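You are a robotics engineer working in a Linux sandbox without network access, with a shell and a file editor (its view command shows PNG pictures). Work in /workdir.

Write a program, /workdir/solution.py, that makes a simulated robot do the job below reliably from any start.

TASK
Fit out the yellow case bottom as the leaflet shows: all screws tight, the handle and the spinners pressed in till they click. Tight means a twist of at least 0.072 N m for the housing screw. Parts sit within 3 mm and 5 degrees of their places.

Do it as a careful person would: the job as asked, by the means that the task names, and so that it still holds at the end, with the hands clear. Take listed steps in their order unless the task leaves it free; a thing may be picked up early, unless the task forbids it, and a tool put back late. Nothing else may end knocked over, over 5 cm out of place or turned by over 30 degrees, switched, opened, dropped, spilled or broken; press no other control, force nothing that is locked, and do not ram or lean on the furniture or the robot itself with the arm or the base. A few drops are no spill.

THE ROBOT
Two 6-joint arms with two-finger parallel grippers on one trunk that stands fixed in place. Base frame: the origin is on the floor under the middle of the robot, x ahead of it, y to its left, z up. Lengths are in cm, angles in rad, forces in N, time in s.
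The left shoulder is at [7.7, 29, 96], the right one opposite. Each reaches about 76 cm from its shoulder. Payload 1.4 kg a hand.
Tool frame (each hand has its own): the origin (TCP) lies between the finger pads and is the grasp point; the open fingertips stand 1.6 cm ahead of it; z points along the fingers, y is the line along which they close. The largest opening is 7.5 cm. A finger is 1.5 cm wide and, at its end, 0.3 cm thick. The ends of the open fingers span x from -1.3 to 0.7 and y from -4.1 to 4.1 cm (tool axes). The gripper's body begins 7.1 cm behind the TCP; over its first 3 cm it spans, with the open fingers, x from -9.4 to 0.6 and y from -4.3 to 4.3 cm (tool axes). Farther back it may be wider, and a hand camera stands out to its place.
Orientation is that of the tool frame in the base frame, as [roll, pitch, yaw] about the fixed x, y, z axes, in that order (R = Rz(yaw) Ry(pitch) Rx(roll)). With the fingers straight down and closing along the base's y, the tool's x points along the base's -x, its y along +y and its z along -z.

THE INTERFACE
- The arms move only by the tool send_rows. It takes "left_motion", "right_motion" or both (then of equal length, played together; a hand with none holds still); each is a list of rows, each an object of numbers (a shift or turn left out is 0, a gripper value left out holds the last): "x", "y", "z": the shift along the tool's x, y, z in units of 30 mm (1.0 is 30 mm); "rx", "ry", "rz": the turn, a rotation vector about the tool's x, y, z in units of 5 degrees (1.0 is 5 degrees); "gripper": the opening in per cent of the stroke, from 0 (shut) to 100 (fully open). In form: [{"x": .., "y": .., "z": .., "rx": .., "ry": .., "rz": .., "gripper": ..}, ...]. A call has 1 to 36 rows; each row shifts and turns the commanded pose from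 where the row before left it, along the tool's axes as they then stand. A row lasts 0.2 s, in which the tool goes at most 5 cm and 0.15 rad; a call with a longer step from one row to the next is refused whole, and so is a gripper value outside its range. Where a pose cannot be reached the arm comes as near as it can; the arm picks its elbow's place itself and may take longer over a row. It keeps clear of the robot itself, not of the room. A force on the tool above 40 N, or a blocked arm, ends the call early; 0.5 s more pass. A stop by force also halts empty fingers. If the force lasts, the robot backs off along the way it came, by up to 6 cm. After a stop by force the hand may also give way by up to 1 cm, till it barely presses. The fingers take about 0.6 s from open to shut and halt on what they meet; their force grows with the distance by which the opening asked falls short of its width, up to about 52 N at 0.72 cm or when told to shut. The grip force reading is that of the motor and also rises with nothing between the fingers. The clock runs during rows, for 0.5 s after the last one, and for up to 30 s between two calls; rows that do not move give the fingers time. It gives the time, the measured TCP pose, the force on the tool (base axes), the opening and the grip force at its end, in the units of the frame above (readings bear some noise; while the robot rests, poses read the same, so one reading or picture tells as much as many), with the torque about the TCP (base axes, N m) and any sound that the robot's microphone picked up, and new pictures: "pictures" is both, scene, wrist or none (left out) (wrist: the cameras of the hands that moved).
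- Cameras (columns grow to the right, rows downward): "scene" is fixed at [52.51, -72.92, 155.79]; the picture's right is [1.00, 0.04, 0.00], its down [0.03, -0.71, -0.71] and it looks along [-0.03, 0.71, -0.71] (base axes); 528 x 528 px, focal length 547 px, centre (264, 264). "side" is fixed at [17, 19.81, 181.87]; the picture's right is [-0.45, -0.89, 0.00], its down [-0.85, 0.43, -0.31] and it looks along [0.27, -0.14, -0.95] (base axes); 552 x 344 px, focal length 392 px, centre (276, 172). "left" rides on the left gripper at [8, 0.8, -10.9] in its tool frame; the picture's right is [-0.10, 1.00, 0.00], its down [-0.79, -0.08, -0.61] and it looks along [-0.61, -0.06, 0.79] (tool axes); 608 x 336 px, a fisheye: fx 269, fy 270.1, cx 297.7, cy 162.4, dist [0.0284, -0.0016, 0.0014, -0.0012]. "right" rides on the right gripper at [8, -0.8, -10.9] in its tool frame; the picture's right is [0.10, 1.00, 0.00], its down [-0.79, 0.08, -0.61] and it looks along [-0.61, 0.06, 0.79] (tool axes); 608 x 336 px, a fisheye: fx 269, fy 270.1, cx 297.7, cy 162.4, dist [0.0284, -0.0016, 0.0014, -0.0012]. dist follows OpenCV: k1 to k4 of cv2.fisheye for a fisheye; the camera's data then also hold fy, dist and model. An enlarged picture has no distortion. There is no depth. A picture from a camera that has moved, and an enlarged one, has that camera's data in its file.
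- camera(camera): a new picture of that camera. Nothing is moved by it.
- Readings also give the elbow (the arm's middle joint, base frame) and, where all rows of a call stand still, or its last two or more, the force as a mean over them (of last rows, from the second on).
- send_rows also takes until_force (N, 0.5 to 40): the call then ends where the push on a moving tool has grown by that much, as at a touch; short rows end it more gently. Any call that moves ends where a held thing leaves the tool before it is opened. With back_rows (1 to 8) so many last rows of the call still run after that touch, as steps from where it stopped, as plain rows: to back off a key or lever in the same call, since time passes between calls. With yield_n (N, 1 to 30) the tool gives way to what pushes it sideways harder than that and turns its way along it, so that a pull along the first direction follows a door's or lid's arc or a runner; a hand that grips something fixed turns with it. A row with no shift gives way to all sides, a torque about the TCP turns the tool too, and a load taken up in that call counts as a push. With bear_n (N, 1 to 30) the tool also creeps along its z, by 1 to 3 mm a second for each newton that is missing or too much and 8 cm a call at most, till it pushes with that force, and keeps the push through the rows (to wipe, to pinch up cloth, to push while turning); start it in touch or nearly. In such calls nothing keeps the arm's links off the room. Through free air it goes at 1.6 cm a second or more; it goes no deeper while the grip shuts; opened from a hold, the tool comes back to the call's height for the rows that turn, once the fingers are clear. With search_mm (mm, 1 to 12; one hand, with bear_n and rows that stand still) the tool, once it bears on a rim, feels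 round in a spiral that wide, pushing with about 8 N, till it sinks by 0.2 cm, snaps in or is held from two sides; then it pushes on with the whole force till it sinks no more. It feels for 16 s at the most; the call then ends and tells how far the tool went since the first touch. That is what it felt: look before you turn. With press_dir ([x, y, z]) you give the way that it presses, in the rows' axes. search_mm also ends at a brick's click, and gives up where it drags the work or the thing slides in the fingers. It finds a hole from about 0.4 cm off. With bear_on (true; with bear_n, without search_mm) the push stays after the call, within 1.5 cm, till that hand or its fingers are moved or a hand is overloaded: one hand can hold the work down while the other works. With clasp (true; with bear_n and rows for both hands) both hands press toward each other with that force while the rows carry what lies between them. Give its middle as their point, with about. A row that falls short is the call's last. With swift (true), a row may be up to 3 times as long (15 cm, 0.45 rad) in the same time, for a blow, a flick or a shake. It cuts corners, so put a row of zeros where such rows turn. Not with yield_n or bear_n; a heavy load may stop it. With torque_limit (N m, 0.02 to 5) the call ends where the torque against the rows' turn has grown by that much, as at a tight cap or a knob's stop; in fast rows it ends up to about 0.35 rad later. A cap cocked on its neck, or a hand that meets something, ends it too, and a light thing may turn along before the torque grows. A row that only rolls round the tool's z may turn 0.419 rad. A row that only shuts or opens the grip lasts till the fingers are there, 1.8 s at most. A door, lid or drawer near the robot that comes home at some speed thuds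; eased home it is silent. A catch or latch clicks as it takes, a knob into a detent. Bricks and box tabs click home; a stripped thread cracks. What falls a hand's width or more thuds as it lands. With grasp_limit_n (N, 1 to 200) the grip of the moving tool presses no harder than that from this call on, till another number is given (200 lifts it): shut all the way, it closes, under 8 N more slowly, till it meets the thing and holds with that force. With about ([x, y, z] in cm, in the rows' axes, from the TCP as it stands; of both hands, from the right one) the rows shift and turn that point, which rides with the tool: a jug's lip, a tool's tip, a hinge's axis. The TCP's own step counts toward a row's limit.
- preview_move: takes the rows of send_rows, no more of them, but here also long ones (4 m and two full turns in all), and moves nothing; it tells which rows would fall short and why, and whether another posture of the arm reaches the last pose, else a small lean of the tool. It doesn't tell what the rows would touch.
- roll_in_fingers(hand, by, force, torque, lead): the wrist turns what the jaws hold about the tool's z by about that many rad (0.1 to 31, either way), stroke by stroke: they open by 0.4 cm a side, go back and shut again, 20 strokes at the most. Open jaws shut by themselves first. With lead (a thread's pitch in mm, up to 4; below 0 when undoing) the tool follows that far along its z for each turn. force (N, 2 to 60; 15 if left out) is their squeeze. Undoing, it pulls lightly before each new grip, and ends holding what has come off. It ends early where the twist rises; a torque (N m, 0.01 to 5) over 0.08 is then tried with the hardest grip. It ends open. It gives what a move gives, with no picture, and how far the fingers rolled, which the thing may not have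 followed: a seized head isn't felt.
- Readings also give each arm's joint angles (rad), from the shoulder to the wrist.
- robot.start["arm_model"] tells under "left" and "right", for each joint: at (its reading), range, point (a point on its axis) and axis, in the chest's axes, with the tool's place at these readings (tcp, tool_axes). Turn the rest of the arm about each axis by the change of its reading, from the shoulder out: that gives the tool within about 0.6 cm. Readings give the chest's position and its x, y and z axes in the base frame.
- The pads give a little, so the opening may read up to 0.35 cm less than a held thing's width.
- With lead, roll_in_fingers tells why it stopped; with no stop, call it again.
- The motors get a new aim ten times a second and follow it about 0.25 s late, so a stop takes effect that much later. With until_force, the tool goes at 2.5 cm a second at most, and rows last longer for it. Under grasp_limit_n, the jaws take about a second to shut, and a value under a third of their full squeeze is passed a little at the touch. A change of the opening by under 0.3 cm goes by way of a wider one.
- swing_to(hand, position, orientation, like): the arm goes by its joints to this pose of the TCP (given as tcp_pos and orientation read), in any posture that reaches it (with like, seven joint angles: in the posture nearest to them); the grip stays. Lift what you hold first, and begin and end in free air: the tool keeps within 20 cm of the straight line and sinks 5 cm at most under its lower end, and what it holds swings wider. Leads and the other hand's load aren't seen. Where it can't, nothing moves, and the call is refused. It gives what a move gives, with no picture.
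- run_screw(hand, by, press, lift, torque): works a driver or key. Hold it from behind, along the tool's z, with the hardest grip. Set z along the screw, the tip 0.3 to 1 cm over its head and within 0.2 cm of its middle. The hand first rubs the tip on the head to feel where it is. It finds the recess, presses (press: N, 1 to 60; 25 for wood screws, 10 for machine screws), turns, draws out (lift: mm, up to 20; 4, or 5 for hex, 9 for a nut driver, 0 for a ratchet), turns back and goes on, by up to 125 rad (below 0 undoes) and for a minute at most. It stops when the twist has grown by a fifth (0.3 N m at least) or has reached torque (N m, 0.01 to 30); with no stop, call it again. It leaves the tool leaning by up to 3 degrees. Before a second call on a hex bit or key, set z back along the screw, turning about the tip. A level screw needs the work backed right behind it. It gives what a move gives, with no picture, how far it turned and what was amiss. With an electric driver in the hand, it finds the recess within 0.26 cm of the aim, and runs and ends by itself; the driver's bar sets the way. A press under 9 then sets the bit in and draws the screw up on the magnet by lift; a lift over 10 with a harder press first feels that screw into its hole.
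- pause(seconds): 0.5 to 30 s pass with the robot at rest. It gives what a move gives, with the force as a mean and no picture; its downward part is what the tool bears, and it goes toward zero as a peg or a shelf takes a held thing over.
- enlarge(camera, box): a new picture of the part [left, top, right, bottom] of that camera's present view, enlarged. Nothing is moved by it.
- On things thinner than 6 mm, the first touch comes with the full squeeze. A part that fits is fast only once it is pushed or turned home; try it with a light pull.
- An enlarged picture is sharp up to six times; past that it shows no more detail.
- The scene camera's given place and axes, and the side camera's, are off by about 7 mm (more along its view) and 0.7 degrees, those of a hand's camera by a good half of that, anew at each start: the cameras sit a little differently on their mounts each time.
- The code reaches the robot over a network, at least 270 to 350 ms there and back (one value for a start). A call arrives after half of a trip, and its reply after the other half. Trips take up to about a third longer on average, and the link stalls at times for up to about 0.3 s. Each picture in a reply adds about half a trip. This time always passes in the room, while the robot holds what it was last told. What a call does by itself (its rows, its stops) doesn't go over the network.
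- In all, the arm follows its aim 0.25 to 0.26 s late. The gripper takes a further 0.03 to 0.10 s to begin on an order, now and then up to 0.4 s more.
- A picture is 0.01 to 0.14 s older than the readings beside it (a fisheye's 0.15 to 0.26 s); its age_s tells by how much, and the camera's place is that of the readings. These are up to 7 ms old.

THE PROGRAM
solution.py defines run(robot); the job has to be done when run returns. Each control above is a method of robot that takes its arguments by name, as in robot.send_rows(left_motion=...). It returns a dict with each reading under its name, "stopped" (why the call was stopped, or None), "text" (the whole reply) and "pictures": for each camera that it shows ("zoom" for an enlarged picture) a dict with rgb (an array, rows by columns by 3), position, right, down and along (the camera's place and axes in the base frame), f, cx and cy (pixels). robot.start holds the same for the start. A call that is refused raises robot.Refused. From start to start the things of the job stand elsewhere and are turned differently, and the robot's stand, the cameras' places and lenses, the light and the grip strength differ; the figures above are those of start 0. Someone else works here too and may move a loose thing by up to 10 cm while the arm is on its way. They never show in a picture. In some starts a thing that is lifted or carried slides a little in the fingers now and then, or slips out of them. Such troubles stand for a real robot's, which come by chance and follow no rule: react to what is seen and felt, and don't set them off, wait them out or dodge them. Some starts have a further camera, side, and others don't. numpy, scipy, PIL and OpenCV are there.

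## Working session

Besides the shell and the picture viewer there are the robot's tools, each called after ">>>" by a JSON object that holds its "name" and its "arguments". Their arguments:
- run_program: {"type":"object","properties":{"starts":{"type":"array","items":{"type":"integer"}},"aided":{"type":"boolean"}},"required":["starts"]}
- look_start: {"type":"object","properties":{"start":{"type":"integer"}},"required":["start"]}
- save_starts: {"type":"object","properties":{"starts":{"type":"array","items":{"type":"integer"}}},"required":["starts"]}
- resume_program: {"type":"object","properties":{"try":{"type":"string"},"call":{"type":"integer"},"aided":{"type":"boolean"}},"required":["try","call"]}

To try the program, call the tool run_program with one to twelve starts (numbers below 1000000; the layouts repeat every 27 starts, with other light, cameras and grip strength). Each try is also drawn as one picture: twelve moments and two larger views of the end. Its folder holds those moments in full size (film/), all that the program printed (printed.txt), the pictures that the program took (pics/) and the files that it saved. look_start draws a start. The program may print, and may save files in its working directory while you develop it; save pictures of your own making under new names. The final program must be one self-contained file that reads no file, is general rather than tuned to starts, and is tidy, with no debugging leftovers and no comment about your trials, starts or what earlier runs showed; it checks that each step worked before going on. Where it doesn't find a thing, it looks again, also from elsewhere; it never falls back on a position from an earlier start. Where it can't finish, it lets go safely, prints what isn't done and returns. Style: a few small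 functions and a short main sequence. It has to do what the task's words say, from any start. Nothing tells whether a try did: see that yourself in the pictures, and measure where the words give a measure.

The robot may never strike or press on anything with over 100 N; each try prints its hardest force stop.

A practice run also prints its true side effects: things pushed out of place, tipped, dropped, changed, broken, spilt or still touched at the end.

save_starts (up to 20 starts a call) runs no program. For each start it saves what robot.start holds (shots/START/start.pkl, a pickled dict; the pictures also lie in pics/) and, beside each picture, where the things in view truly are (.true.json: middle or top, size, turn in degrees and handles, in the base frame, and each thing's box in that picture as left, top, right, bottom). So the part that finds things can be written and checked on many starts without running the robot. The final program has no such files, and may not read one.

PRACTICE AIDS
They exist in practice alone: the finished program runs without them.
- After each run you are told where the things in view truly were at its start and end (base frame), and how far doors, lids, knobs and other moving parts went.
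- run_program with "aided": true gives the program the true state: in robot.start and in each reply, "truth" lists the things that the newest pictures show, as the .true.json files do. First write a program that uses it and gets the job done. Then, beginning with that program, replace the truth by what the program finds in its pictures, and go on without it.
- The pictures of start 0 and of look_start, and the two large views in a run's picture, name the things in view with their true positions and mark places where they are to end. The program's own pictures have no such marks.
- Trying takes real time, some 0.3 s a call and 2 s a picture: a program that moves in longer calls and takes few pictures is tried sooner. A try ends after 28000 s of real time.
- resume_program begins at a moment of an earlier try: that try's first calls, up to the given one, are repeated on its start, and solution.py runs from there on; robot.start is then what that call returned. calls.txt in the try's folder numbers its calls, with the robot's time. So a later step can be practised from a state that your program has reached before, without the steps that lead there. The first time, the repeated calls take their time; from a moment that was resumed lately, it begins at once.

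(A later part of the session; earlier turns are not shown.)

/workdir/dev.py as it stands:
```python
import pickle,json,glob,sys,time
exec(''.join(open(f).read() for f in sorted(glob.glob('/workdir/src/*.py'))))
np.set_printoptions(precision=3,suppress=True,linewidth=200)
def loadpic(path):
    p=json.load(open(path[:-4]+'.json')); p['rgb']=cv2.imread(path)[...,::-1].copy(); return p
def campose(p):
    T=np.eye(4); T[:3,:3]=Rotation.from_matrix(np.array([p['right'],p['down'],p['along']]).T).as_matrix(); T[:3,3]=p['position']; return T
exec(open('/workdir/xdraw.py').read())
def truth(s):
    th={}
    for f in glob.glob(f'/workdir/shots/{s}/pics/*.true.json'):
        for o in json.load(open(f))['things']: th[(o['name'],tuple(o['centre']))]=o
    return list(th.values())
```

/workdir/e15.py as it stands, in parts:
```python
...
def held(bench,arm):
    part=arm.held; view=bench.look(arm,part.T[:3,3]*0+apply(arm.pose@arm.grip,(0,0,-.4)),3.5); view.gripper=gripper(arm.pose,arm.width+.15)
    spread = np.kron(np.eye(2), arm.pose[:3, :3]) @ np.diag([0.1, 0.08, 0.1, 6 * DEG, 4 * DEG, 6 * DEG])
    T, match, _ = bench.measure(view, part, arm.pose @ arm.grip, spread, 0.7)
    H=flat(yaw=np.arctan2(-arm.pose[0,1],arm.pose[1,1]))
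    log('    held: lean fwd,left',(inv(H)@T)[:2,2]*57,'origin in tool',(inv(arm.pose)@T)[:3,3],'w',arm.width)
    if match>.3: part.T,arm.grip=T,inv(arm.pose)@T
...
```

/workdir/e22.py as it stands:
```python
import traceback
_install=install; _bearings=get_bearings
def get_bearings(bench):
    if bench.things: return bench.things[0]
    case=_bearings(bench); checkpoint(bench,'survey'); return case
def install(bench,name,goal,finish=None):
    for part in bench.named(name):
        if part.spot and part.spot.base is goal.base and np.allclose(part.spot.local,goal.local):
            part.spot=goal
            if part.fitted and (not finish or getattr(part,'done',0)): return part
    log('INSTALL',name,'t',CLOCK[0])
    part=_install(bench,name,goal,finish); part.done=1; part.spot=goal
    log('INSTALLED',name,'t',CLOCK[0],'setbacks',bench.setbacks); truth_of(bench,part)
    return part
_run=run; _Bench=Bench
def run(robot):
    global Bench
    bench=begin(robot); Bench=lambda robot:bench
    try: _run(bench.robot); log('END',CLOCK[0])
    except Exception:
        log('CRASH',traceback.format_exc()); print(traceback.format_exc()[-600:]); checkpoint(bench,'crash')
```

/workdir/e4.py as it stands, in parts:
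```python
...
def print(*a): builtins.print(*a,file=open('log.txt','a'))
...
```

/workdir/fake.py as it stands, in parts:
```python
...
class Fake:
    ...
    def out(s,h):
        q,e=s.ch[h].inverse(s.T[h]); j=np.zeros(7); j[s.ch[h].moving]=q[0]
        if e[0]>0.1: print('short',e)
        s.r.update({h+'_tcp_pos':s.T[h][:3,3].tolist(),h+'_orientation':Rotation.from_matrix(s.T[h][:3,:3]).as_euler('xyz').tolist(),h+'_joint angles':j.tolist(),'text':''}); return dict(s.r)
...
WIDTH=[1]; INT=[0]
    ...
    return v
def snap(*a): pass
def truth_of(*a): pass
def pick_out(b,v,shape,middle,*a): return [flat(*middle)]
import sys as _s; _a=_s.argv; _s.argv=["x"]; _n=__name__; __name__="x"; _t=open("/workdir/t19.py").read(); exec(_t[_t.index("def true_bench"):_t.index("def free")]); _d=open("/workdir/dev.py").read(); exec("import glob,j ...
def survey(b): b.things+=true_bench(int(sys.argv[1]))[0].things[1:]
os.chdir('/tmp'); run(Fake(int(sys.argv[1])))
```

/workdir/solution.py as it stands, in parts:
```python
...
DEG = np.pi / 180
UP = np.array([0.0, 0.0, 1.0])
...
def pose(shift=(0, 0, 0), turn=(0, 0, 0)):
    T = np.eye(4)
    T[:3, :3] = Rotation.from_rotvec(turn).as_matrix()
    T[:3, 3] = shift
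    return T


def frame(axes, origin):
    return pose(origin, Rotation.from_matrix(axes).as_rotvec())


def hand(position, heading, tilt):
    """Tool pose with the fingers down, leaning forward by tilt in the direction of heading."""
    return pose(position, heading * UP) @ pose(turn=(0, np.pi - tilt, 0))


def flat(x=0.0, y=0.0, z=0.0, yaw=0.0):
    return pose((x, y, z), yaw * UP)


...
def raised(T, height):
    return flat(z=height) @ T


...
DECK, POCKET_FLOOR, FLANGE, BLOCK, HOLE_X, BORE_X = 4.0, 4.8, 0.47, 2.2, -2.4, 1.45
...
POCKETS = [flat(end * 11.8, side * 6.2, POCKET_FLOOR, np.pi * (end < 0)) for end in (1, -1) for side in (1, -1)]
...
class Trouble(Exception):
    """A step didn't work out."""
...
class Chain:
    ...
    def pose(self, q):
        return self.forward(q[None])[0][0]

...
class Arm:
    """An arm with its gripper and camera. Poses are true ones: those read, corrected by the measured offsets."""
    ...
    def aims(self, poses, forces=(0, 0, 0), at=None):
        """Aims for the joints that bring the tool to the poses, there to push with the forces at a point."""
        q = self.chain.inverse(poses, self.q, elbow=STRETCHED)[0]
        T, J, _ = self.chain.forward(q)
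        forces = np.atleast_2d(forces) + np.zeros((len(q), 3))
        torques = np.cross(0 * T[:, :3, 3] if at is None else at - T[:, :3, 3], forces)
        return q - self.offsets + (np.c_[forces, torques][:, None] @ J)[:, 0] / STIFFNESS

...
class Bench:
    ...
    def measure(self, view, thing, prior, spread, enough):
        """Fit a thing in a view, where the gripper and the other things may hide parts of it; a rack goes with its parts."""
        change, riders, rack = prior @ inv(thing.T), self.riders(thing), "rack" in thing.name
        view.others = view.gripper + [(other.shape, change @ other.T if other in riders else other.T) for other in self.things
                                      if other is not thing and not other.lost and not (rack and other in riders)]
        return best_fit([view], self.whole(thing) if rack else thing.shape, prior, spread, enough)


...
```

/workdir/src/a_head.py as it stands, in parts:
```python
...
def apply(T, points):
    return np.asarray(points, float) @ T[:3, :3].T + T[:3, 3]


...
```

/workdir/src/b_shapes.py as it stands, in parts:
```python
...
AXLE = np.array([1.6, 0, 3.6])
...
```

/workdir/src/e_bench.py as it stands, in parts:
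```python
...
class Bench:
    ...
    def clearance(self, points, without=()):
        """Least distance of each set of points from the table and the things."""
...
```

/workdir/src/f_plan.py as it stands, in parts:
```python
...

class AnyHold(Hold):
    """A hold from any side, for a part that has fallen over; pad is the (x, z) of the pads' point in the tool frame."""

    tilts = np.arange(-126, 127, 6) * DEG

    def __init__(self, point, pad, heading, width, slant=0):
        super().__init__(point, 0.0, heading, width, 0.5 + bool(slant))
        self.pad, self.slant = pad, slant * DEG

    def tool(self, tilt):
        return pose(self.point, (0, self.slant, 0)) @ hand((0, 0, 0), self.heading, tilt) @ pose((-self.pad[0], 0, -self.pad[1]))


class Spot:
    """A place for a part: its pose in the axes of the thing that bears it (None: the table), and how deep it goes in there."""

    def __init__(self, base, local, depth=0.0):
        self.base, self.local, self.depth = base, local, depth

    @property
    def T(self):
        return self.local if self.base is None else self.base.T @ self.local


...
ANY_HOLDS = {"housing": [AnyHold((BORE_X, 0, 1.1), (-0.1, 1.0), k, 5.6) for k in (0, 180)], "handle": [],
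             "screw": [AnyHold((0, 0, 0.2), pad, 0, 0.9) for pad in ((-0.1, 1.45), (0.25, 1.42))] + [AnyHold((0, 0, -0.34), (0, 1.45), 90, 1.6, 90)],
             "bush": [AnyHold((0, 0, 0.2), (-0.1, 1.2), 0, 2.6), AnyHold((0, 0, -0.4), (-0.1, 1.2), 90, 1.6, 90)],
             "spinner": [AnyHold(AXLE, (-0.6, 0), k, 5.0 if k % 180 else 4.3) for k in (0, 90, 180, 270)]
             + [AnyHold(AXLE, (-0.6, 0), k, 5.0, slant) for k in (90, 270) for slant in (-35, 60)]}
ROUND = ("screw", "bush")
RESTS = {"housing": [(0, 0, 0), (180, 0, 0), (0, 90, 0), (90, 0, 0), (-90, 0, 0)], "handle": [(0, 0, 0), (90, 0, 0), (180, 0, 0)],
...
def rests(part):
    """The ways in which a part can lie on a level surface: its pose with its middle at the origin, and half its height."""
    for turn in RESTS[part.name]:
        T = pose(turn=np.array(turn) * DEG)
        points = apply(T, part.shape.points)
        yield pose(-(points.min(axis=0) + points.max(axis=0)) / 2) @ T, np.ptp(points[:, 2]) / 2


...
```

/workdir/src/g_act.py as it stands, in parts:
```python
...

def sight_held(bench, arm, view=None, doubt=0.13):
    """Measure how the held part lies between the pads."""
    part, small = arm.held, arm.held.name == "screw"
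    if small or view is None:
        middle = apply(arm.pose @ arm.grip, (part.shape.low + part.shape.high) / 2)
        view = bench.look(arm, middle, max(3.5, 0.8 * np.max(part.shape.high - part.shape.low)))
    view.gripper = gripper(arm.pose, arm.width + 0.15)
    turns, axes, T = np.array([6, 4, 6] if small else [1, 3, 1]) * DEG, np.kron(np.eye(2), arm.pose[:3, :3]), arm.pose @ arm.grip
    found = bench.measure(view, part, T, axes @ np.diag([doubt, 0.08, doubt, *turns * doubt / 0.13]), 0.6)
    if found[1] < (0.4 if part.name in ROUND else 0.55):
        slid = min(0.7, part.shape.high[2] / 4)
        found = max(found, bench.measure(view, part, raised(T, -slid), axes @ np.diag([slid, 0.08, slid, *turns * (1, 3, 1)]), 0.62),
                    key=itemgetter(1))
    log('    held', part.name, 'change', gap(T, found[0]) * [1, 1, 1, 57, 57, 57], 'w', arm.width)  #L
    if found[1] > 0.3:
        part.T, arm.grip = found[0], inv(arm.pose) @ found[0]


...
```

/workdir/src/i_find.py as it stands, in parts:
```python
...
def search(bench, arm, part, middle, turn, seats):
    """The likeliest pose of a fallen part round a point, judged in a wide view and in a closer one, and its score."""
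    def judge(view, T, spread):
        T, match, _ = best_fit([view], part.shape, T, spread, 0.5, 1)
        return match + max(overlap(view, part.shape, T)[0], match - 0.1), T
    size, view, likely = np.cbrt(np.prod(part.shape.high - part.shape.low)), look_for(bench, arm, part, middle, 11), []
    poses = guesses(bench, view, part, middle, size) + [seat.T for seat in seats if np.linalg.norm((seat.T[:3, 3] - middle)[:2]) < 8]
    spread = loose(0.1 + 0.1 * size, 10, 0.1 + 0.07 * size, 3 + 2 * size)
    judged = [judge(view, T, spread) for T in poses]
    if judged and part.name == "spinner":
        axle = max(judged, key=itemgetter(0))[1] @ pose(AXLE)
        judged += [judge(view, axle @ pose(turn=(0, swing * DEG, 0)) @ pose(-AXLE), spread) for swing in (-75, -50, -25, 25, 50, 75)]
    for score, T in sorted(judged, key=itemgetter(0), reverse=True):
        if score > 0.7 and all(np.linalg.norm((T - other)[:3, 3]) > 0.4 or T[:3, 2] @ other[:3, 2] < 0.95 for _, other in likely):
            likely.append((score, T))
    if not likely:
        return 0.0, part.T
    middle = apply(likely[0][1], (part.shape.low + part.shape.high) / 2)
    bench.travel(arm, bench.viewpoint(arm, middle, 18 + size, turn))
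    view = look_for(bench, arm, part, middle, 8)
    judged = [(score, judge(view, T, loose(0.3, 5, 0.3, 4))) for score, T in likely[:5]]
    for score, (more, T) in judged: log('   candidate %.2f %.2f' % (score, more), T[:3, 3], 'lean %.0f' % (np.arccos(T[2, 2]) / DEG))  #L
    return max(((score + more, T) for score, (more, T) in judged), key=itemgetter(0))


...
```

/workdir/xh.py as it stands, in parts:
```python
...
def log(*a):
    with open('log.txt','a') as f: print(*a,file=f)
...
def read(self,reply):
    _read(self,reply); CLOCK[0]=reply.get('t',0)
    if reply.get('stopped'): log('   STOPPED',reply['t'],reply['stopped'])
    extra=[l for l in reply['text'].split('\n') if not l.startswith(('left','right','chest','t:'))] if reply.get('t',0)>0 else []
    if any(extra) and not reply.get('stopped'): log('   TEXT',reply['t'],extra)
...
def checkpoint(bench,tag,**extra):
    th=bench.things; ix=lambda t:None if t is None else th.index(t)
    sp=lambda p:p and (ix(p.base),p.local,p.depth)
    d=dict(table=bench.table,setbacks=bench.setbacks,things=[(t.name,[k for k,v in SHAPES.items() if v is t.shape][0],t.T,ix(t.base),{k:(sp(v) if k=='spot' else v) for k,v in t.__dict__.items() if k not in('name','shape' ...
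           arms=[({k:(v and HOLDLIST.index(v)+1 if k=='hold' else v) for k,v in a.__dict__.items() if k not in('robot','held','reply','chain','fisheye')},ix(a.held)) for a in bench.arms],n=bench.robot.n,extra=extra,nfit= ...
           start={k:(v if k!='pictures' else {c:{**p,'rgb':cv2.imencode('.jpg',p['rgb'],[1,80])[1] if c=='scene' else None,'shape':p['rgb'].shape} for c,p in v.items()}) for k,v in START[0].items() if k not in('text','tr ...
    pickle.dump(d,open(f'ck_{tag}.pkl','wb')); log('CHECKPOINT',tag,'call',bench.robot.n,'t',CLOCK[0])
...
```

```bash
cd /workdir && python3 - <<'EOF'
s=open('src/f_plan.py').read()
s=s.replace('''
             + [AnyHold(AXLE, (-0.6, 0), k, 5.0, slant) for k in (90, 270) for slant in (-35, 60)]}''','''
             + [AnyHold(AXLE, (-0.6, 0), k, 5.0, 35) for k in (90, 270)]}''')
open('src/f_plan.py','w').write(s)
EOF
export OMP_NUM_THREADS=1; (timeout 200 python3 t46.py bush 16 > /tmp/o_bush.txt 2>&1; timeout 300 python3 t46.py screw 30 > /tmp/o_screw.txt 2>&1) & (export OMP_NUM_THREADS=1; timeout 480 python3 t46.py spinner 16 > /tmp/o_spinner.txt 2>&1); wait; grep -hE "FAIL|ok|Error" /tmp/o_bush.txt /tmp/o_screw.txt /tmp/o_spinner.txt
```

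```text
4 15 goal 2 rest 1 at [ 55.7 -21.7  75.2] h 0.0 in case [20.   1.6] axis [-0.8 -0.4  0.4] hops FAIL 4s
14 3 goal 2 rest 1 at [ 57.8 -20.   75.1] h -0.0 in case [22.   0.6] axis [0.9 0.3 0.4] hops FAIL 4s
ok 14
3 1 goal 0 rest 1 at [62.8  8.9 79.9] h 5.3 in case [-8.7  5.6] axis [-0.2 -1.   0.2] hops FAIL 5s
11 2 goal 2 rest 0 at [67.5 -8.4 78.9] h 4.0 in case [10.4 10.2] axis [0. 0. 1.] hops FAIL 4s
22 1 goal 0 rest 1 at [61.5  3.5 78.6] h 4.0 in case [-3.3  4.6] axis [-0.  -1.   0.2] hops FAIL 5s
23 10 goal 3 rest 1 at [ 36.2 -34.6  74.4] h 0.0 in case [ 34.4 -22.1] axis [-0.8  0.6  0.2] hops FAIL 5s
26 12 goal 2 rest 1 at [60.  -7.7 79.6] h 5.2 in case [8.4 4.2] axis [ 0.1 -1.   0.2] hops FAIL 5s
ok 25
3 1 goal 0 rest 2 at [60.2  0.6 80.3] h 4.0 in case [-0.3  3.3] axis [-0.1 -1.   0. ] hops FAIL 13s
4 7 goal 2 rest 1 at [ 58.6 -14.5  75.8] h 0.0 in case [20.7  1.8] axis [ 1.   0.2 -0.2] hops FAIL 10s
12 12 goal 1 rest 3 at [ 64.2 -31.3  78.3] h 2.2 in case [31.6 10.1] axis [0.5 0.8 0. ] hops FAIL 12s
ok 13
```

```bash
cd /workdir && cat > /tmp/edit.py <<'EOF'
s=open('src/f_plan.py').read()
a=s.index('class AnyHold'); b=s.index('class Spot')
s=s[:a]+'''class AnyHold(Hold):
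    """A hold from any side, for a part that has fallen over; pad is the (x, z) of the pads' point in the tool frame."""

    tilts = np.arange(-126, 127, 6) * DEG

    def __init__(self, point, pad, heading, width):
        super().__init__(point, 0.0, heading, width, 0.5)
        self.pad = pad

    def tool(self, tilt):
        return hand(self.point, self.heading, tilt) @ pose((-self.pad[0], 0, -self.pad[1]))


'''+s[b:]
s=s.replace(''' + [AnyHold((0, 0, -0.34), (0, 1.45), 90, 1.6, 90)],''',',')
s=s.replace(''', AnyHold((0, 0, -0.4), (-0.1, 1.2), 90, 1.6, 90)],''','],')
s=s.replace('''
             + [AnyHold(AXLE, (-0.6, 0), k, 5.0, 35) for k in (90, 270)]}''','}')
open('src/f_plan.py','w').write(s)

s=open('src/i_find.py').read()
s=s.replace('''    if judged and part.name == "spinner":
        axle = max(judged, key=itemgetter(0))[1] @ pose(AXLE)
        judged += [judge(view, axle @ pose(turn=(0, swing * DEG, 0)) @ pose(-AXLE), spread) for swing in (-75, -50, -25, 25, 50, 75)]
''','''    if judged and part.name == "spinner":
        judged += [judge(view, T, spread) for T in swung(max(judged, key=itemgetter(0))[1])]
''')
open('src/i_find.py','w').write(s)

s=open('src/g_act.py').read()
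s=s.replace('''def sight_held(bench''','''def swung(T):
    """Poses of a spinner that has its wheels where they are at T, and its stem elsewhere."""
    return [T @ pose(AXLE, (0, swing * DEG, 0)) @ pose(-AXLE) for swing in (-75, -50, -25, 25, 50, 75)]


def sight_held(bench''')
s=s.replace('''    log('    held', part.name''','''    if part.name == "spinner" and (found[1] < 0.5 or doubt > 0.2):
        tried = [bench.measure(view, part, T, axes @ np.diag([0.2, 0.08, 0.2, *turns * (1, 3, 1)]), 0) for T in swung(found[0])]
        found = max([found] + [other for other in tried if other[1] > found[1] + 0.05], key=itemgetter(1))
    log('    held', part.name''')
open('src/g_act.py','w').write(s)
EOF
python3 /tmp/edit.py; grep -n "ANY_HOLDS = " -A5 src/f_plan.py
cat > e23.py <<'EOF'
exec(E22)
RNG=[None]; PLAN={}
_play=Arm.play
def play(self,aims,opening=None,pace=1.0,**o):
    name=self.held and self.held.name
    if name and pace==0.6 and PLAN.get(name):
        f=PLAN[name].pop(0)
        if f is not None:
            path=np.array([self.aim,*aims]); s=np.r_[0,np.cumsum(np.linalg.norm(np.diff(path,axis=0),axis=1)+1e-9)]
            cut=[a for a,d in zip(path[1:],s[1:]) if d<f*s[-1]]+[np.array([np.interp(f*s[-1],s,path[:,k]) for k in range(6)])]
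            _play(self,cut+cut[-1:],None,pace); part=self.held; self.held=None; log('FORCED DROP',name,f,part.T[:3,3])
            _play(self,[self.aim]*5,self.width+1.5); _play(self,self.aims(np.array([raised(self.pose,1+5*(name in('spinner','housing','handle')))]*3))); _play(self,[self.aim]*5,0); self.held=part
            raise Trouble('forced drop')
    return _play(self,aims,opening,pace,**o)
Arm.play=play
def fit_out(bench):
    case=get_bearings(bench); rng=np.random.default_rng(int(case.T[0,3]*1000)%100000)
    k=int(rng.integers(4)); names=list(rng.choice(['housing','screw','screw','screw','bush','spinner','spinner','handle'],3,replace=False))
    for n in names: PLAN[n]=[rng.choice([0,rng.random()**2,rng.random()**2,1.0])]
    log('PLAN',k,PLAN)
    def attempt(*a):
        try: return install(bench,*a)
        except Trouble as e:
            log('GAVE UP',a[0],e)
            if a[0] in('housing','bush') or any(arm.held for arm in bench.arms): raise
            for t in list(bench.things):
                if t.name==a[0] and t.taken and not t.fitted: bench.things.remove(t)
    h=attempt('housing',Spot(case,POCKETS[k],.4))
    if 'screw' in names: attempt('screw',Spot(h,flat(HOLE_X,0,1.14),FLANGE))
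    if 'handle' in names: attempt('handle',Spot(case,flat(z=DECK),.9))
    b=attempt('bush',Spot(h,flat(BORE_X,0,BLOCK+.3),.9),push_home)
    attempt('spinner',Spot(b,flat(z=.4),1.8))
EOF
cat > mk.sh <<'EOF'
#!/bin/bash
# ./mk.sh eN.py [checkpoint.pkl]
cd /workdir; cat src/*.py xdraw.py xh.py > solution.py
if grep -q 'exec(E22)' $1; then cat e22.py >> solution.py; fi
grep -v 'exec(E22)' $1 >> solution.py
if [ -n "$2" ]; then python3 -c "
import base64,zlib,pickle,sys
b=open('$2','rb').read(); print('resume at call',pickle.loads(b)['n'],file=sys.stderr); print('CK=%r'%base64.b64encode(zlib.compress(b)))" >> solution.py; fi
python3 -m py_compile solution.py
EOF

```

```text
51:ANY_HOLDS = {"housing": [AnyHold((BORE_X, 0, 1.1), (-0.1, 1.0), k, 5.6) for k in (0, 180)], "handle": [],
52-             "screw": [AnyHold((0, 0, 0.2), pad, 0, 0.9) for pad in ((-0.1, 1.45), (0.25, 1.42))],
53-             "bush": [AnyHold((0, 0, 0.2), (-0.1, 1.2), 0, 2.6)],
54-             "spinner": [AnyHold(AXLE, (-0.6, 0), k, 5.0 if k % 180 else 4.3) for k in (0, 90, 180, 270)]}
55-ROUND = ("screw", "bush")
56-RESTS = {"housing": [(0, 0, 0), (180, 0, 0), (0, 90, 0), (90, 0, 0), (-90, 0, 0)], "handle": [(0, 0, 0), (90, 0, 0), (180, 0, 0)],
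```

```bash
cd /workdir && python3 - <<'EOF'
s=open('fake.py').read()
s=s.replace("def snap(*a): pass\n","""def snap(*a): pass
_log=log
def log(*a):
    if a[0]=='FORCED DROP': WIDTH[0]=0.05
    _log(*a)
_search=search
def search(b,arm,part,middle,turn,seats):
    _search(b,arm,part,middle,turn,seats)
    R=list(rests(part)); rng=b.dice; T=flat(*middle[:2]+rng.normal(0,2,2),95,rng.uniform(0,6.28))@R[rng.integers(2)][0]
    P=apply(T,part.shape.points[::3]); hs=np.arange(0,25,.02); c=b.clearance(P[None]-hs[:,None,None]*UP,[part]); return 3,raised(T,-hs[np.argmax(c<0)-1])
_sh=sight_held
def sight_held(b,arm,*a,**k): _sh(b,arm,*a,**k)
""")
s=s.replace("if e[0]>0.1: print('short',e)","if e[0]>0.1: print('short',e,h,s.T[h][:3,3],[f.name for f in traceback.extract_stack()][-8:-1])")
s=s.replace("os.chdir('/tmp');","os.makedirs('/tmp/f'+sys.argv[1],exist_ok=True); os.chdir('/tmp/f'+sys.argv[1]); os.system('rm -f log.txt');")
open('fake.py','w').write(s)
EOF
./mk.sh e23.py; export OMP_NUM_THREADS=1; for p in "2 3" "5 7"; do (for n in $p; do python3 fake.py $n 2>&1 | grep -v ^swing > /tmp/fo$n.txt; done) & done; wait; for n in 2 3 5 7; do echo == $n; tail -12 /tmp/fo$n.txt; grep -E "^(PLAN|INSTALLED|TROUBLE|CRASH|END|plan|FORCED|FOUND|GAVE|way)" /tmp/f$n/log.txt | cut -c1-170; done
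```

```text
== 2
Setback with a screw: forced drop
e "<string>", line 1599, in install
  File "<string>", line 1558, in hop
  File "/workdir/fake.py", line 36, in pick
    def pick(b,a,p,hold,t): WIDTH[0]=hold.width-.1; _pick(b,a,p,hold,t)
                                                    ~~~~~^^^^^^^^^^^^^^
  File "<string>", line 1190, in pick
  File "/workdir/fake.py", line 44, in sight
    if t.name=='screw' and t.base.name=='housing' and t.spot and t.spot.local is not None and INT[0]: t.T=t.base.T@flat(HOLE_X,0,max(FLANGE,t.local[2,3]-.35))
                           ^^^^^^^^^^^
AttributeError: 'NoneType' object has no attribute 'name'

PLAN 0 {np.str_('housing'): [np.float64(0.0)], np.str_('bush'): [np.float64(0.0)], np.str_('screw'): [np.float64(1.0)]}
plan housing [50.7 28.7 74. ] -> [51.3   3.47 78.  ] case  left Hold tilt 24 tool z [ 0.41  0.01 -0.91] [ 0.41  0.   -0.91] incline 0.00 cost 3.98
FORCED DROP housing 0.0 [50.7  28.72 76.5 ]
TROUBLE forced drop
FOUND upright [50.7  28.72 74.  ] -1.015856425102315e-16
plan housing [50.7  28.72 74.  ] -> [51.3   3.47 78.  ] case  left Hold tilt 24 tool z [ 0.    0.41 -0.91] [ 0.41  0.   -0.91] incline 0.00 cost 4.70
plan housing [51.    3.68 78.  ] -> [63.03 -8.3  78.8 ] case goal right Hold tilt 39 tool z [ 0.63  0.   -0.78] [ 0.63  0.   -0.78] incline 0.00 cost 2.50
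INSTALLED housing t 0.0 setbacks 1
plan screw [ 36.9  -19.1   75.55] -> [63.03 -5.9  79.94] housing goal right Hold tilt 39 tool z [ 0.62  0.11 -0.78] [ 0.62  0.11 -0.78] incline 0.00 cost 2.38
FORCED DROP screw 1.0 [63.03 -5.9  83.41]
TROUBLE forced drop
FOUND 3.00 [63.67 -5.31 80.41] lean 0 in None
plan screw [63.67 -5.31 80.41] -> [63.03 -5.9  79.94] housing goal right Hold tilt 42 tool z [ 0.61  0.27 -0.74] [ 0.66  0.12 -0.74] incline 0.00 cost 3.13
CRASH Traceback (most recent call last):
== 3
Setback with a screw: forced drop
e "<string>", line 1599, in install
  File "<string>", line 1558, in hop
  File "/workdir/fake.py", line 36, in pick
    def pick(b,a,p,hold,t): WIDTH[0]=hold.width-.1; _pick(b,a,p,hold,t)
                                                    ~~~~~^^^^^^^^^^^^^^
  File "<string>", line 1190, in pick
  File "/workdir/fake.py", line 44, in sight
    if t.name=='screw' and t.base.name=='housing' and t.spot and t.spot.local is not None and INT[0]: t.T=t.base.T@flat(HOLE_X,0,max(FLANGE,t.local[2,3]-.35))
                           ^^^^^^^^^^^
AttributeError: 'NoneType' object has no attribute 'name'

PLAN 1 {np.str_('screw'): [np.float64(0.6341581067119572)], np.str_('handle'): [np.float64(0.0)]}
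plan housing [51.7 29.5 74. ] -> [49.48 -0.9  78.  ] case  left Hold tilt 24 tool z [ 0.4  -0.06 -0.91] [ 0.37 -0.16 -0.91] incline 0.00 cost 3.33
plan housing [49.19 -0.68 78.  ] -> [ 50.19 -12.7   78.8 ] case goal right Hold tilt 24 tool z [ 0.37 -0.16 -0.91] [ 0.4   0.05 -0.91] incline 0.00 cost 1.70
INSTALLED housing t 0.0 setbacks 0
plan screw [ 38.55 -33.75  75.55] -> [ 49.91 -10.31  79.94] housing goal right Hold tilt 18 tool z [ 0.3   0.05 -0.95] [ 0.3   0.09 -0.95] incline 0.00 cost 1.48
FORCED DROP screw 0.6341581067119572 [ 47.3  -22.24  84.82]
TROUBLE forced drop
FOUND 3.00 [ 47.95 -21.64  77.14] lean 0 in None
plan screw [ 47.95 -21.64  77.14] -> [ 49.91 -10.31  79.94] housing goal right Hold tilt 21 tool z [ 0.33  0.14 -0.93] [ 0.34  0.1  -0.93] incline 0.00 cost 1.62
CRASH Traceback (most recent call last):
== 5
Setback with a screw: forced drop
e "<string>", line 1599, in install
  File "<string>", line 1558, in hop
  File "/workdir/fake.py", line 36, in pick
    def pick(b,a,p,hold,t): WIDTH[0]=hold.width-.1; _pick(b,a,p,hold,t)
                                                    ~~~~~^^^^^^^^^^^^^^
  File "<string>", line 1190, in pick
  File "/workdir/fake.py", line 44, in sight
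    if t.name=='screw' and t.base.name=='housing' and t.spot and t.spot.local is not None and INT[0]: t.T=t.base.T@flat(HOLE_X,0,max(FLANGE,t.local[2,3]-.35))
                           ^^^^^^^^^^^
AttributeError: 'NoneType' object has no attribute 'name'

PLAN 3 {np.str_('spinner'): [np.float64(0.44629250911474005)], np.str_('handle'): [np.float64(0.20733781161023576)], np.str_('screw'): [np.float64(0.0)]}
plan housing [51.5 37.1 74. ] -> [48.87 12.55 78.8 ] case goal left Hold tilt 21 tool z [ 0.35  0.07 -0.93] [ 0.36 -0.   -0.93] incline 0.00 cost 1.46
INSTALLED housing t 0.0 setbacks 0
plan screw [ 38.77 -12.55  75.55] -> [48.84 10.15 79.94] housing goal left Hold tilt 24 tool z [ 0.26 -0.31 -0.91] [ 0.35 -0.21 -0.91] incline 0.00 cost 1.65
FORCED DROP screw 0.0 [ 38.78 -12.54  78.05]
TROUBLE forced drop
FOUND 3.00 [ 40.11 -10.5   75.2 ] lean 0 in None
plan screw [ 40.11 -10.5   75.2 ] -> [48.84 10.15 79.94] housing goal left Hold tilt 21 tool z [ 0.02 -0.36 -0.93] [ 0.35 -0.07 -0.93] incline 0.00 cost 2.10
CRASH Traceback (most recent call last):
== 7
Setback with a screw: forced drop
e "<string>", line 1599, in install
  File "<string>", line 1558, in hop
  File "/workdir/fake.py", line 36, in pick
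    def pick(b,a,p,hold,t): WIDTH[0]=hold.width-.1; _pick(b,a,p,hold,t)
                                                    ~~~~~^^^^^^^^^^^^^^
  File "<string>", line 1190, in pick
  File "/workdir/fake.py", line 44, in sight
    if t.name=='screw' and t.base.name=='housing' and t.spot and t.spot.local is not None and INT[0]: t.T=t.base.T@flat(HOLE_X,0,max(FLANGE,t.local[2,3]-.35))
                           ^^^^^^^^^^^
AttributeError: 'NoneType' object has no attribute 'name'

PLAN 0 {np.str_('bush'): [np.float64(1.0)], np.str_('screw'): [np.float64(0.0)], np.str_('handle'): [np.float64(1.0)]}
plan housing [63.9 30.8 74. ] -> [51.17  5.66 78.  ] case  left Hold tilt 30 tool z [ 0.5   0.06 -0.87] [ 0.5  -0.03 -0.87] incline 0.00 cost 4.25
plan housing [50.86  5.85 78.  ] -> [62.03 -6.92 78.8 ] case goal right Hold tilt 36 tool z [ 0.59 -0.04 -0.81] [ 0.59 -0.04 -0.81] incline 0.00 cost 2.35
INSTALLED housing t 0.0 setbacks 0
plan screw [ 40.1  -23.2   75.55] -> [62.2  -4.52 79.94] housing goal right Hold tilt 39 tool z [ 0.62  0.11 -0.78] [ 0.63  0.07 -0.78] incline 0.00 cost 2.38
FORCED DROP screw 0.0 [ 40.1  -23.21  78.05]
TROUBLE forced drop
FOUND 3.00 [ 40.6  -22.49  75.65] lean 78 in None
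plan screw [ 40.6  -22.49  75.65] -> [ 40.1  -23.2   75.55] screw rack  right AnyHold tilt -24 tool z [ 0.65  0.48 -0.59] [-0.    0.41 -0.91] incline 0.00 cost 7.42
CRASH Traceback (most recent call last):
```

```bash
cd /workdir && sed -i "s/if t.name=='screw' and t.base.name=='housing' and t.spot and t.spot.local is not None and INT\[0\]/if t.name=='screw' and INT[0]/" fake.py && export OMP_NUM_THREADS=1; for p in "2 3" "5 7"; do (for n in $p; do python3 fake.py $n 2>&1 | grep -v ^swing > /tmp/fo$n.txt; done) & done; wait; for n in 2 3 5 7; do echo == $n; tail -12 /tmp/fo$n.txt; grep -E "^(INSTALLED|TROUBLE|CRASH|END|plan|FOUND|GAVE|way)" /tmp/f$n/log.txt | cut -c1-130 | tail -n +4; done
```

```text
== 2
<string>:1500: RuntimeWarning: invalid value encountered in arccos
Setback with a housing: forced drop
Setback with a screw: forced drop
Setback with a bush: forced drop
Done: housings, screws, handle, bushes and spinners are fitted.
plan housing [50.7  28.72 74.  ] -> [51.3   3.47 78.  ] case  left Hold tilt 24 tool z [ 0.    0.41 -0.91] [ 0.41  0.   -0.91] inc
plan housing [51.    3.68 78.  ] -> [63.03 -8.3  78.8 ] case goal right Hold tilt 39 tool z [ 0.63  0.   -0.78] [ 0.63  0.   -0.78
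INSTALLED housing t 0.0 setbacks 1
plan screw [ 36.9  -19.1   75.55] -> [63.03 -5.9  79.94] housing goal right Hold tilt 39 tool z [ 0.62  0.11 -0.78] [ 0.62  0.11 -
TROUBLE forced drop
FOUND 3.00 [63.67 -5.31 80.41] lean 0 in None
plan screw [63.67 -5.31 80.41] -> [63.03 -5.9  79.94] housing goal right Hold tilt 42 tool z [ 0.61  0.27 -0.74] [ 0.66  0.12 -0.7
INSTALLED screw t 0.0 setbacks 1
plan bush [ 45.5  -29.49  75.6 ] -> [63.03 -9.75 81.3 ] housing goal right Hold tilt 36 tool z [ 0.58  0.08 -0.81] [ 0.58  0.1  -0
TROUBLE forced drop
FOUND 3.00 [ 49.82 -28.28  75.2 ] lean nan in None
plan bush [ 49.82 -28.28  75.2 ] -> [63.03 -9.75 81.3 ] housing goal right Hold tilt 39 tool z [ 0.55 -0.3  -0.78] [ 0.62  0.11 -0
INSTALLED bush t 0.0 setbacks 1
plan spinner [ 54.97 -37.03  76.25] -> [63.03 -9.75 81.4 ] bush goal right Hold tilt 39 tool z [-0.07 -0.6  -0.8 ] [ 0.54  0.32 -0
INSTALLED spinner t 0.0 setbacks 0
END 0.0
== 3
Setback with a screw: forced drop
Setback with a handle: forced drop
Done: housings, screws, handle, bushes and spinners are fitted.
plan screw [ 38.55 -33.75  75.55] -> [ 49.91 -10.31  79.94] housing goal right Hold tilt 18 tool z [ 0.3   0.05 -0.95] [ 0.3   0.0
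TROUBLE forced drop
FOUND 3.00 [ 47.95 -21.64  77.14] lean 0 in None
plan screw [ 47.95 -21.64  77.14] -> [ 49.91 -10.31  79.94] housing goal right Hold tilt 21 tool z [ 0.33  0.14 -0.93] [ 0.34  0.1
INSTALLED screw t 0.0 setbacks 1
plan handle [40. 28. 74.] -> [54.94 -0.24 78.  ] case goal left Hold tilt 39 tool z [-0.02 -0.63 -0.78] [ 0.08 -0.62 -0.78] inclin
TROUBLE forced drop
FOUND upright [39.84 28.   74.  ] 7.38430248060361e-17
plan handle [39.84 28.   74.  ] -> [54.94 -0.24 78.  ] case goal left Hold tilt 39 tool z [ 0.63  0.   -0.78] [ 0.08 -0.62 -0.78] 
INSTALLED handle t 0.0 setbacks 1
plan bush [ 47.  -25.2  75.6] -> [ 50.37 -14.14  81.3 ] housing goal right Hold tilt 24 tool z [ 0.35 -0.2  -0.91] [ 0.39  0.12 -0
INSTALLED bush t 0.0 setbacks 0
plan spinner [ 54.01 -29.32  76.25] -> [ 50.37 -14.14  81.4 ] bush goal right Hold tilt 18 tool z [ 0.28 -0.14 -0.95] [-0.09  0.3 
INSTALLED spinner t 0.0 setbacks 0
END 0.0
== 5
Setback with a screw: forced drop
Setback with a handle: forced drop
Setback with a spinner: forced drop
Done: housings, screws, handle, bushes and spinners are fitted.
TROUBLE forced drop
FOUND 3.00 [ 40.11 -10.5   75.2 ] lean 0 in None
plan screw [ 40.11 -10.5   75.2 ] -> [48.84 10.15 79.94] housing goal left Hold tilt 21 tool z [ 0.02 -0.36 -0.93] [ 0.35 -0.07 -0
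INSTALLED screw t 0.0 setbacks 1
plan handle [40. 28. 74.] -> [54.92  0.68 78.  ] case goal left Hold tilt 42 tool z [-0.02 -0.67 -0.74] [-0.01 -0.67 -0.74] inclin
TROUBLE forced drop
FOUND upright [41.8  27.03 74.  ] -1.0257818435736182e-16
plan handle [41.8  27.03 74.  ] -> [54.92  0.68 78.  ] case goal left Hold tilt 39 tool z [ 0.63 -0.   -0.78] [-0.01 -0.63 -0.78] 
INSTALLED handle t 0.0 setbacks 1
plan bush [ 47.83 -23.1   75.6 ] -> [48.89 14.   81.3 ] housing goal right Hold tilt 39 tool z [ 0.62 -0.1  -0.78] [ 0.41  0.48 -0
INSTALLED bush t 0.0 setbacks 0
plan spinner [ 53.16 -36.16  76.25] -> [48.89 14.   81.4 ] bush goal right Hold tilt 42 tool z [ 0.01 -0.64 -0.77] [ 0.44  0.51 -0
TROUBLE forced drop
FOUND 3.00 [ 53.57 -19.58  79.48] lean 99 in None
plan spinner [ 53.57 -19.58  79.48] -> [ 36.   -31.79  75.48] table  right AnyHold tilt 114 tool z [ 0.17  0.2  -0.97] [-0.   -0.2
plan spinner [ 35.07 -31.63  75.48] -> [48.89 14.   81.7 ] bush  right AnyHold tilt 60 tool z [-0.    0.63 -0.78] [ 0.16  0.85 -0.
plan spinner [48.89 14.   81.7 ] -> [48.89 14.   81.4 ] bush goal left Hold tilt 18 tool z [-0.06 -0.3  -0.95] [ 0.2   0.23 -0.95]
INSTALLED spinner t 0.0 setbacks 1
END 0.0
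== 7
Setback with a handle: no way to bring a handle to its place
Setback with a handle: no way to bring a handle to its place
Setback with a handle: no way to bring a handle to its place
Setback with a handle: no way to bring a handle to its place
Setback with a handle: no way to bring a handle to its place
Setback with a handle: no way to bring a handle to its place
Setback with a handle: no way to bring a handle to its place
Setback with a handle: no way to bring a handle to its place
Setback with a handle: no way to bring a handle to its place
Setback with a handle: no way to bring a handle to its place
Setback with a bush: forced drop
Done: housings, screws, handle, bushes and spinners are fitted.
plan screw [ 40.1  -23.2   75.55] -> [62.2  -4.52 79.94] housing goal right Hold tilt 39 tool z [ 0.62  0.11 -0.78] [ 0.63  0.07 -
TROUBLE forced drop
FOUND 3.00 [ 40.6  -22.49  75.65] lean 78 in None
plan screw [ 40.6  -22.49  75.65] -> [ 40.1  -23.2   75.55] screw rack  right AnyHold tilt -24 tool z [ 0.65  0.48 -0.59] [-0.    
plan screw [ 40.1  -23.2   75.55] -> [62.2  -4.52 79.94] housing goal right Hold tilt 39 tool z [ 0.62 -0.11 -0.78] [ 0.63  0.07 -
INSTALLED screw t 0.0 setbacks 1
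plan handle [44.  29.8 74. ] -> [56.66  5.28 78.  ] case goal left Hold tilt 48 tool z [ 0.13 -0.73 -0.67] [-0.05 -0.74 -0.67] inc
TROUBLE forced drop
FOUND upright [56.52  5.29 74.  ] 4.3302008141103794e-16
TROUBLE no way to bring a handle to its place
TROUBLE no way to bring a handle to its place
TROUBLE no way to bring a handle to its place
TROUBLE no way to bring a handle to its place
TROUBLE no way to bring a handle to its place
TROUBLE no way to bring a handle to its place
TROUBLE no way to bring a handle to its place
TROUBLE no way to bring a handle to its place
TROUBLE no way to bring a handle to its place
TROUBLE no way to bring a handle to its place
TROUBLE no way to bring a handle to its place
TROUBLE no way to bring a handle to its place
GAVE UP handle a handle could not be fitted
plan bush [ 47.   -21.32  75.6 ] -> [61.93 -8.36 81.3 ] housing goal right Hold tilt 36 tool z [ 0.58 -0.06 -0.81] [ 0.53  0.26 -0
TROUBLE forced drop
FOUND 3.00 [61.04 -6.12 82.2 ] lean 0 in None
plan bush [61.04 -6.12 82.2 ] -> [61.93 -8.36 81.3 ] housing goal right Hold tilt 39 tool z [ 0.5   0.39 -0.78] [ 0.57  0.28 -0.78
INSTALLED bush t 0.0 setbacks 1
plan spinner [ 55.07 -35.77  76.25] -> [61.93 -8.36 81.7 ] bush  right Hold tilt 45 tool z [ 0.69 -0.15 -0.71] [ 0.39  0.59 -0.71]
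plan spinner [61.93 -8.36 81.7 ] -> [61.93 -8.36 81.4 ] bush goal right Hold tilt 54 tool z [ 0.67 -0.45 -0.59] [ 0.73  0.36 -0.59
INSTALLED spinner t 0.0 setbacks 0
END 0.0
```

```bash
cd /workdir
./mk.sh e23.py
```

```text
(no output)
```

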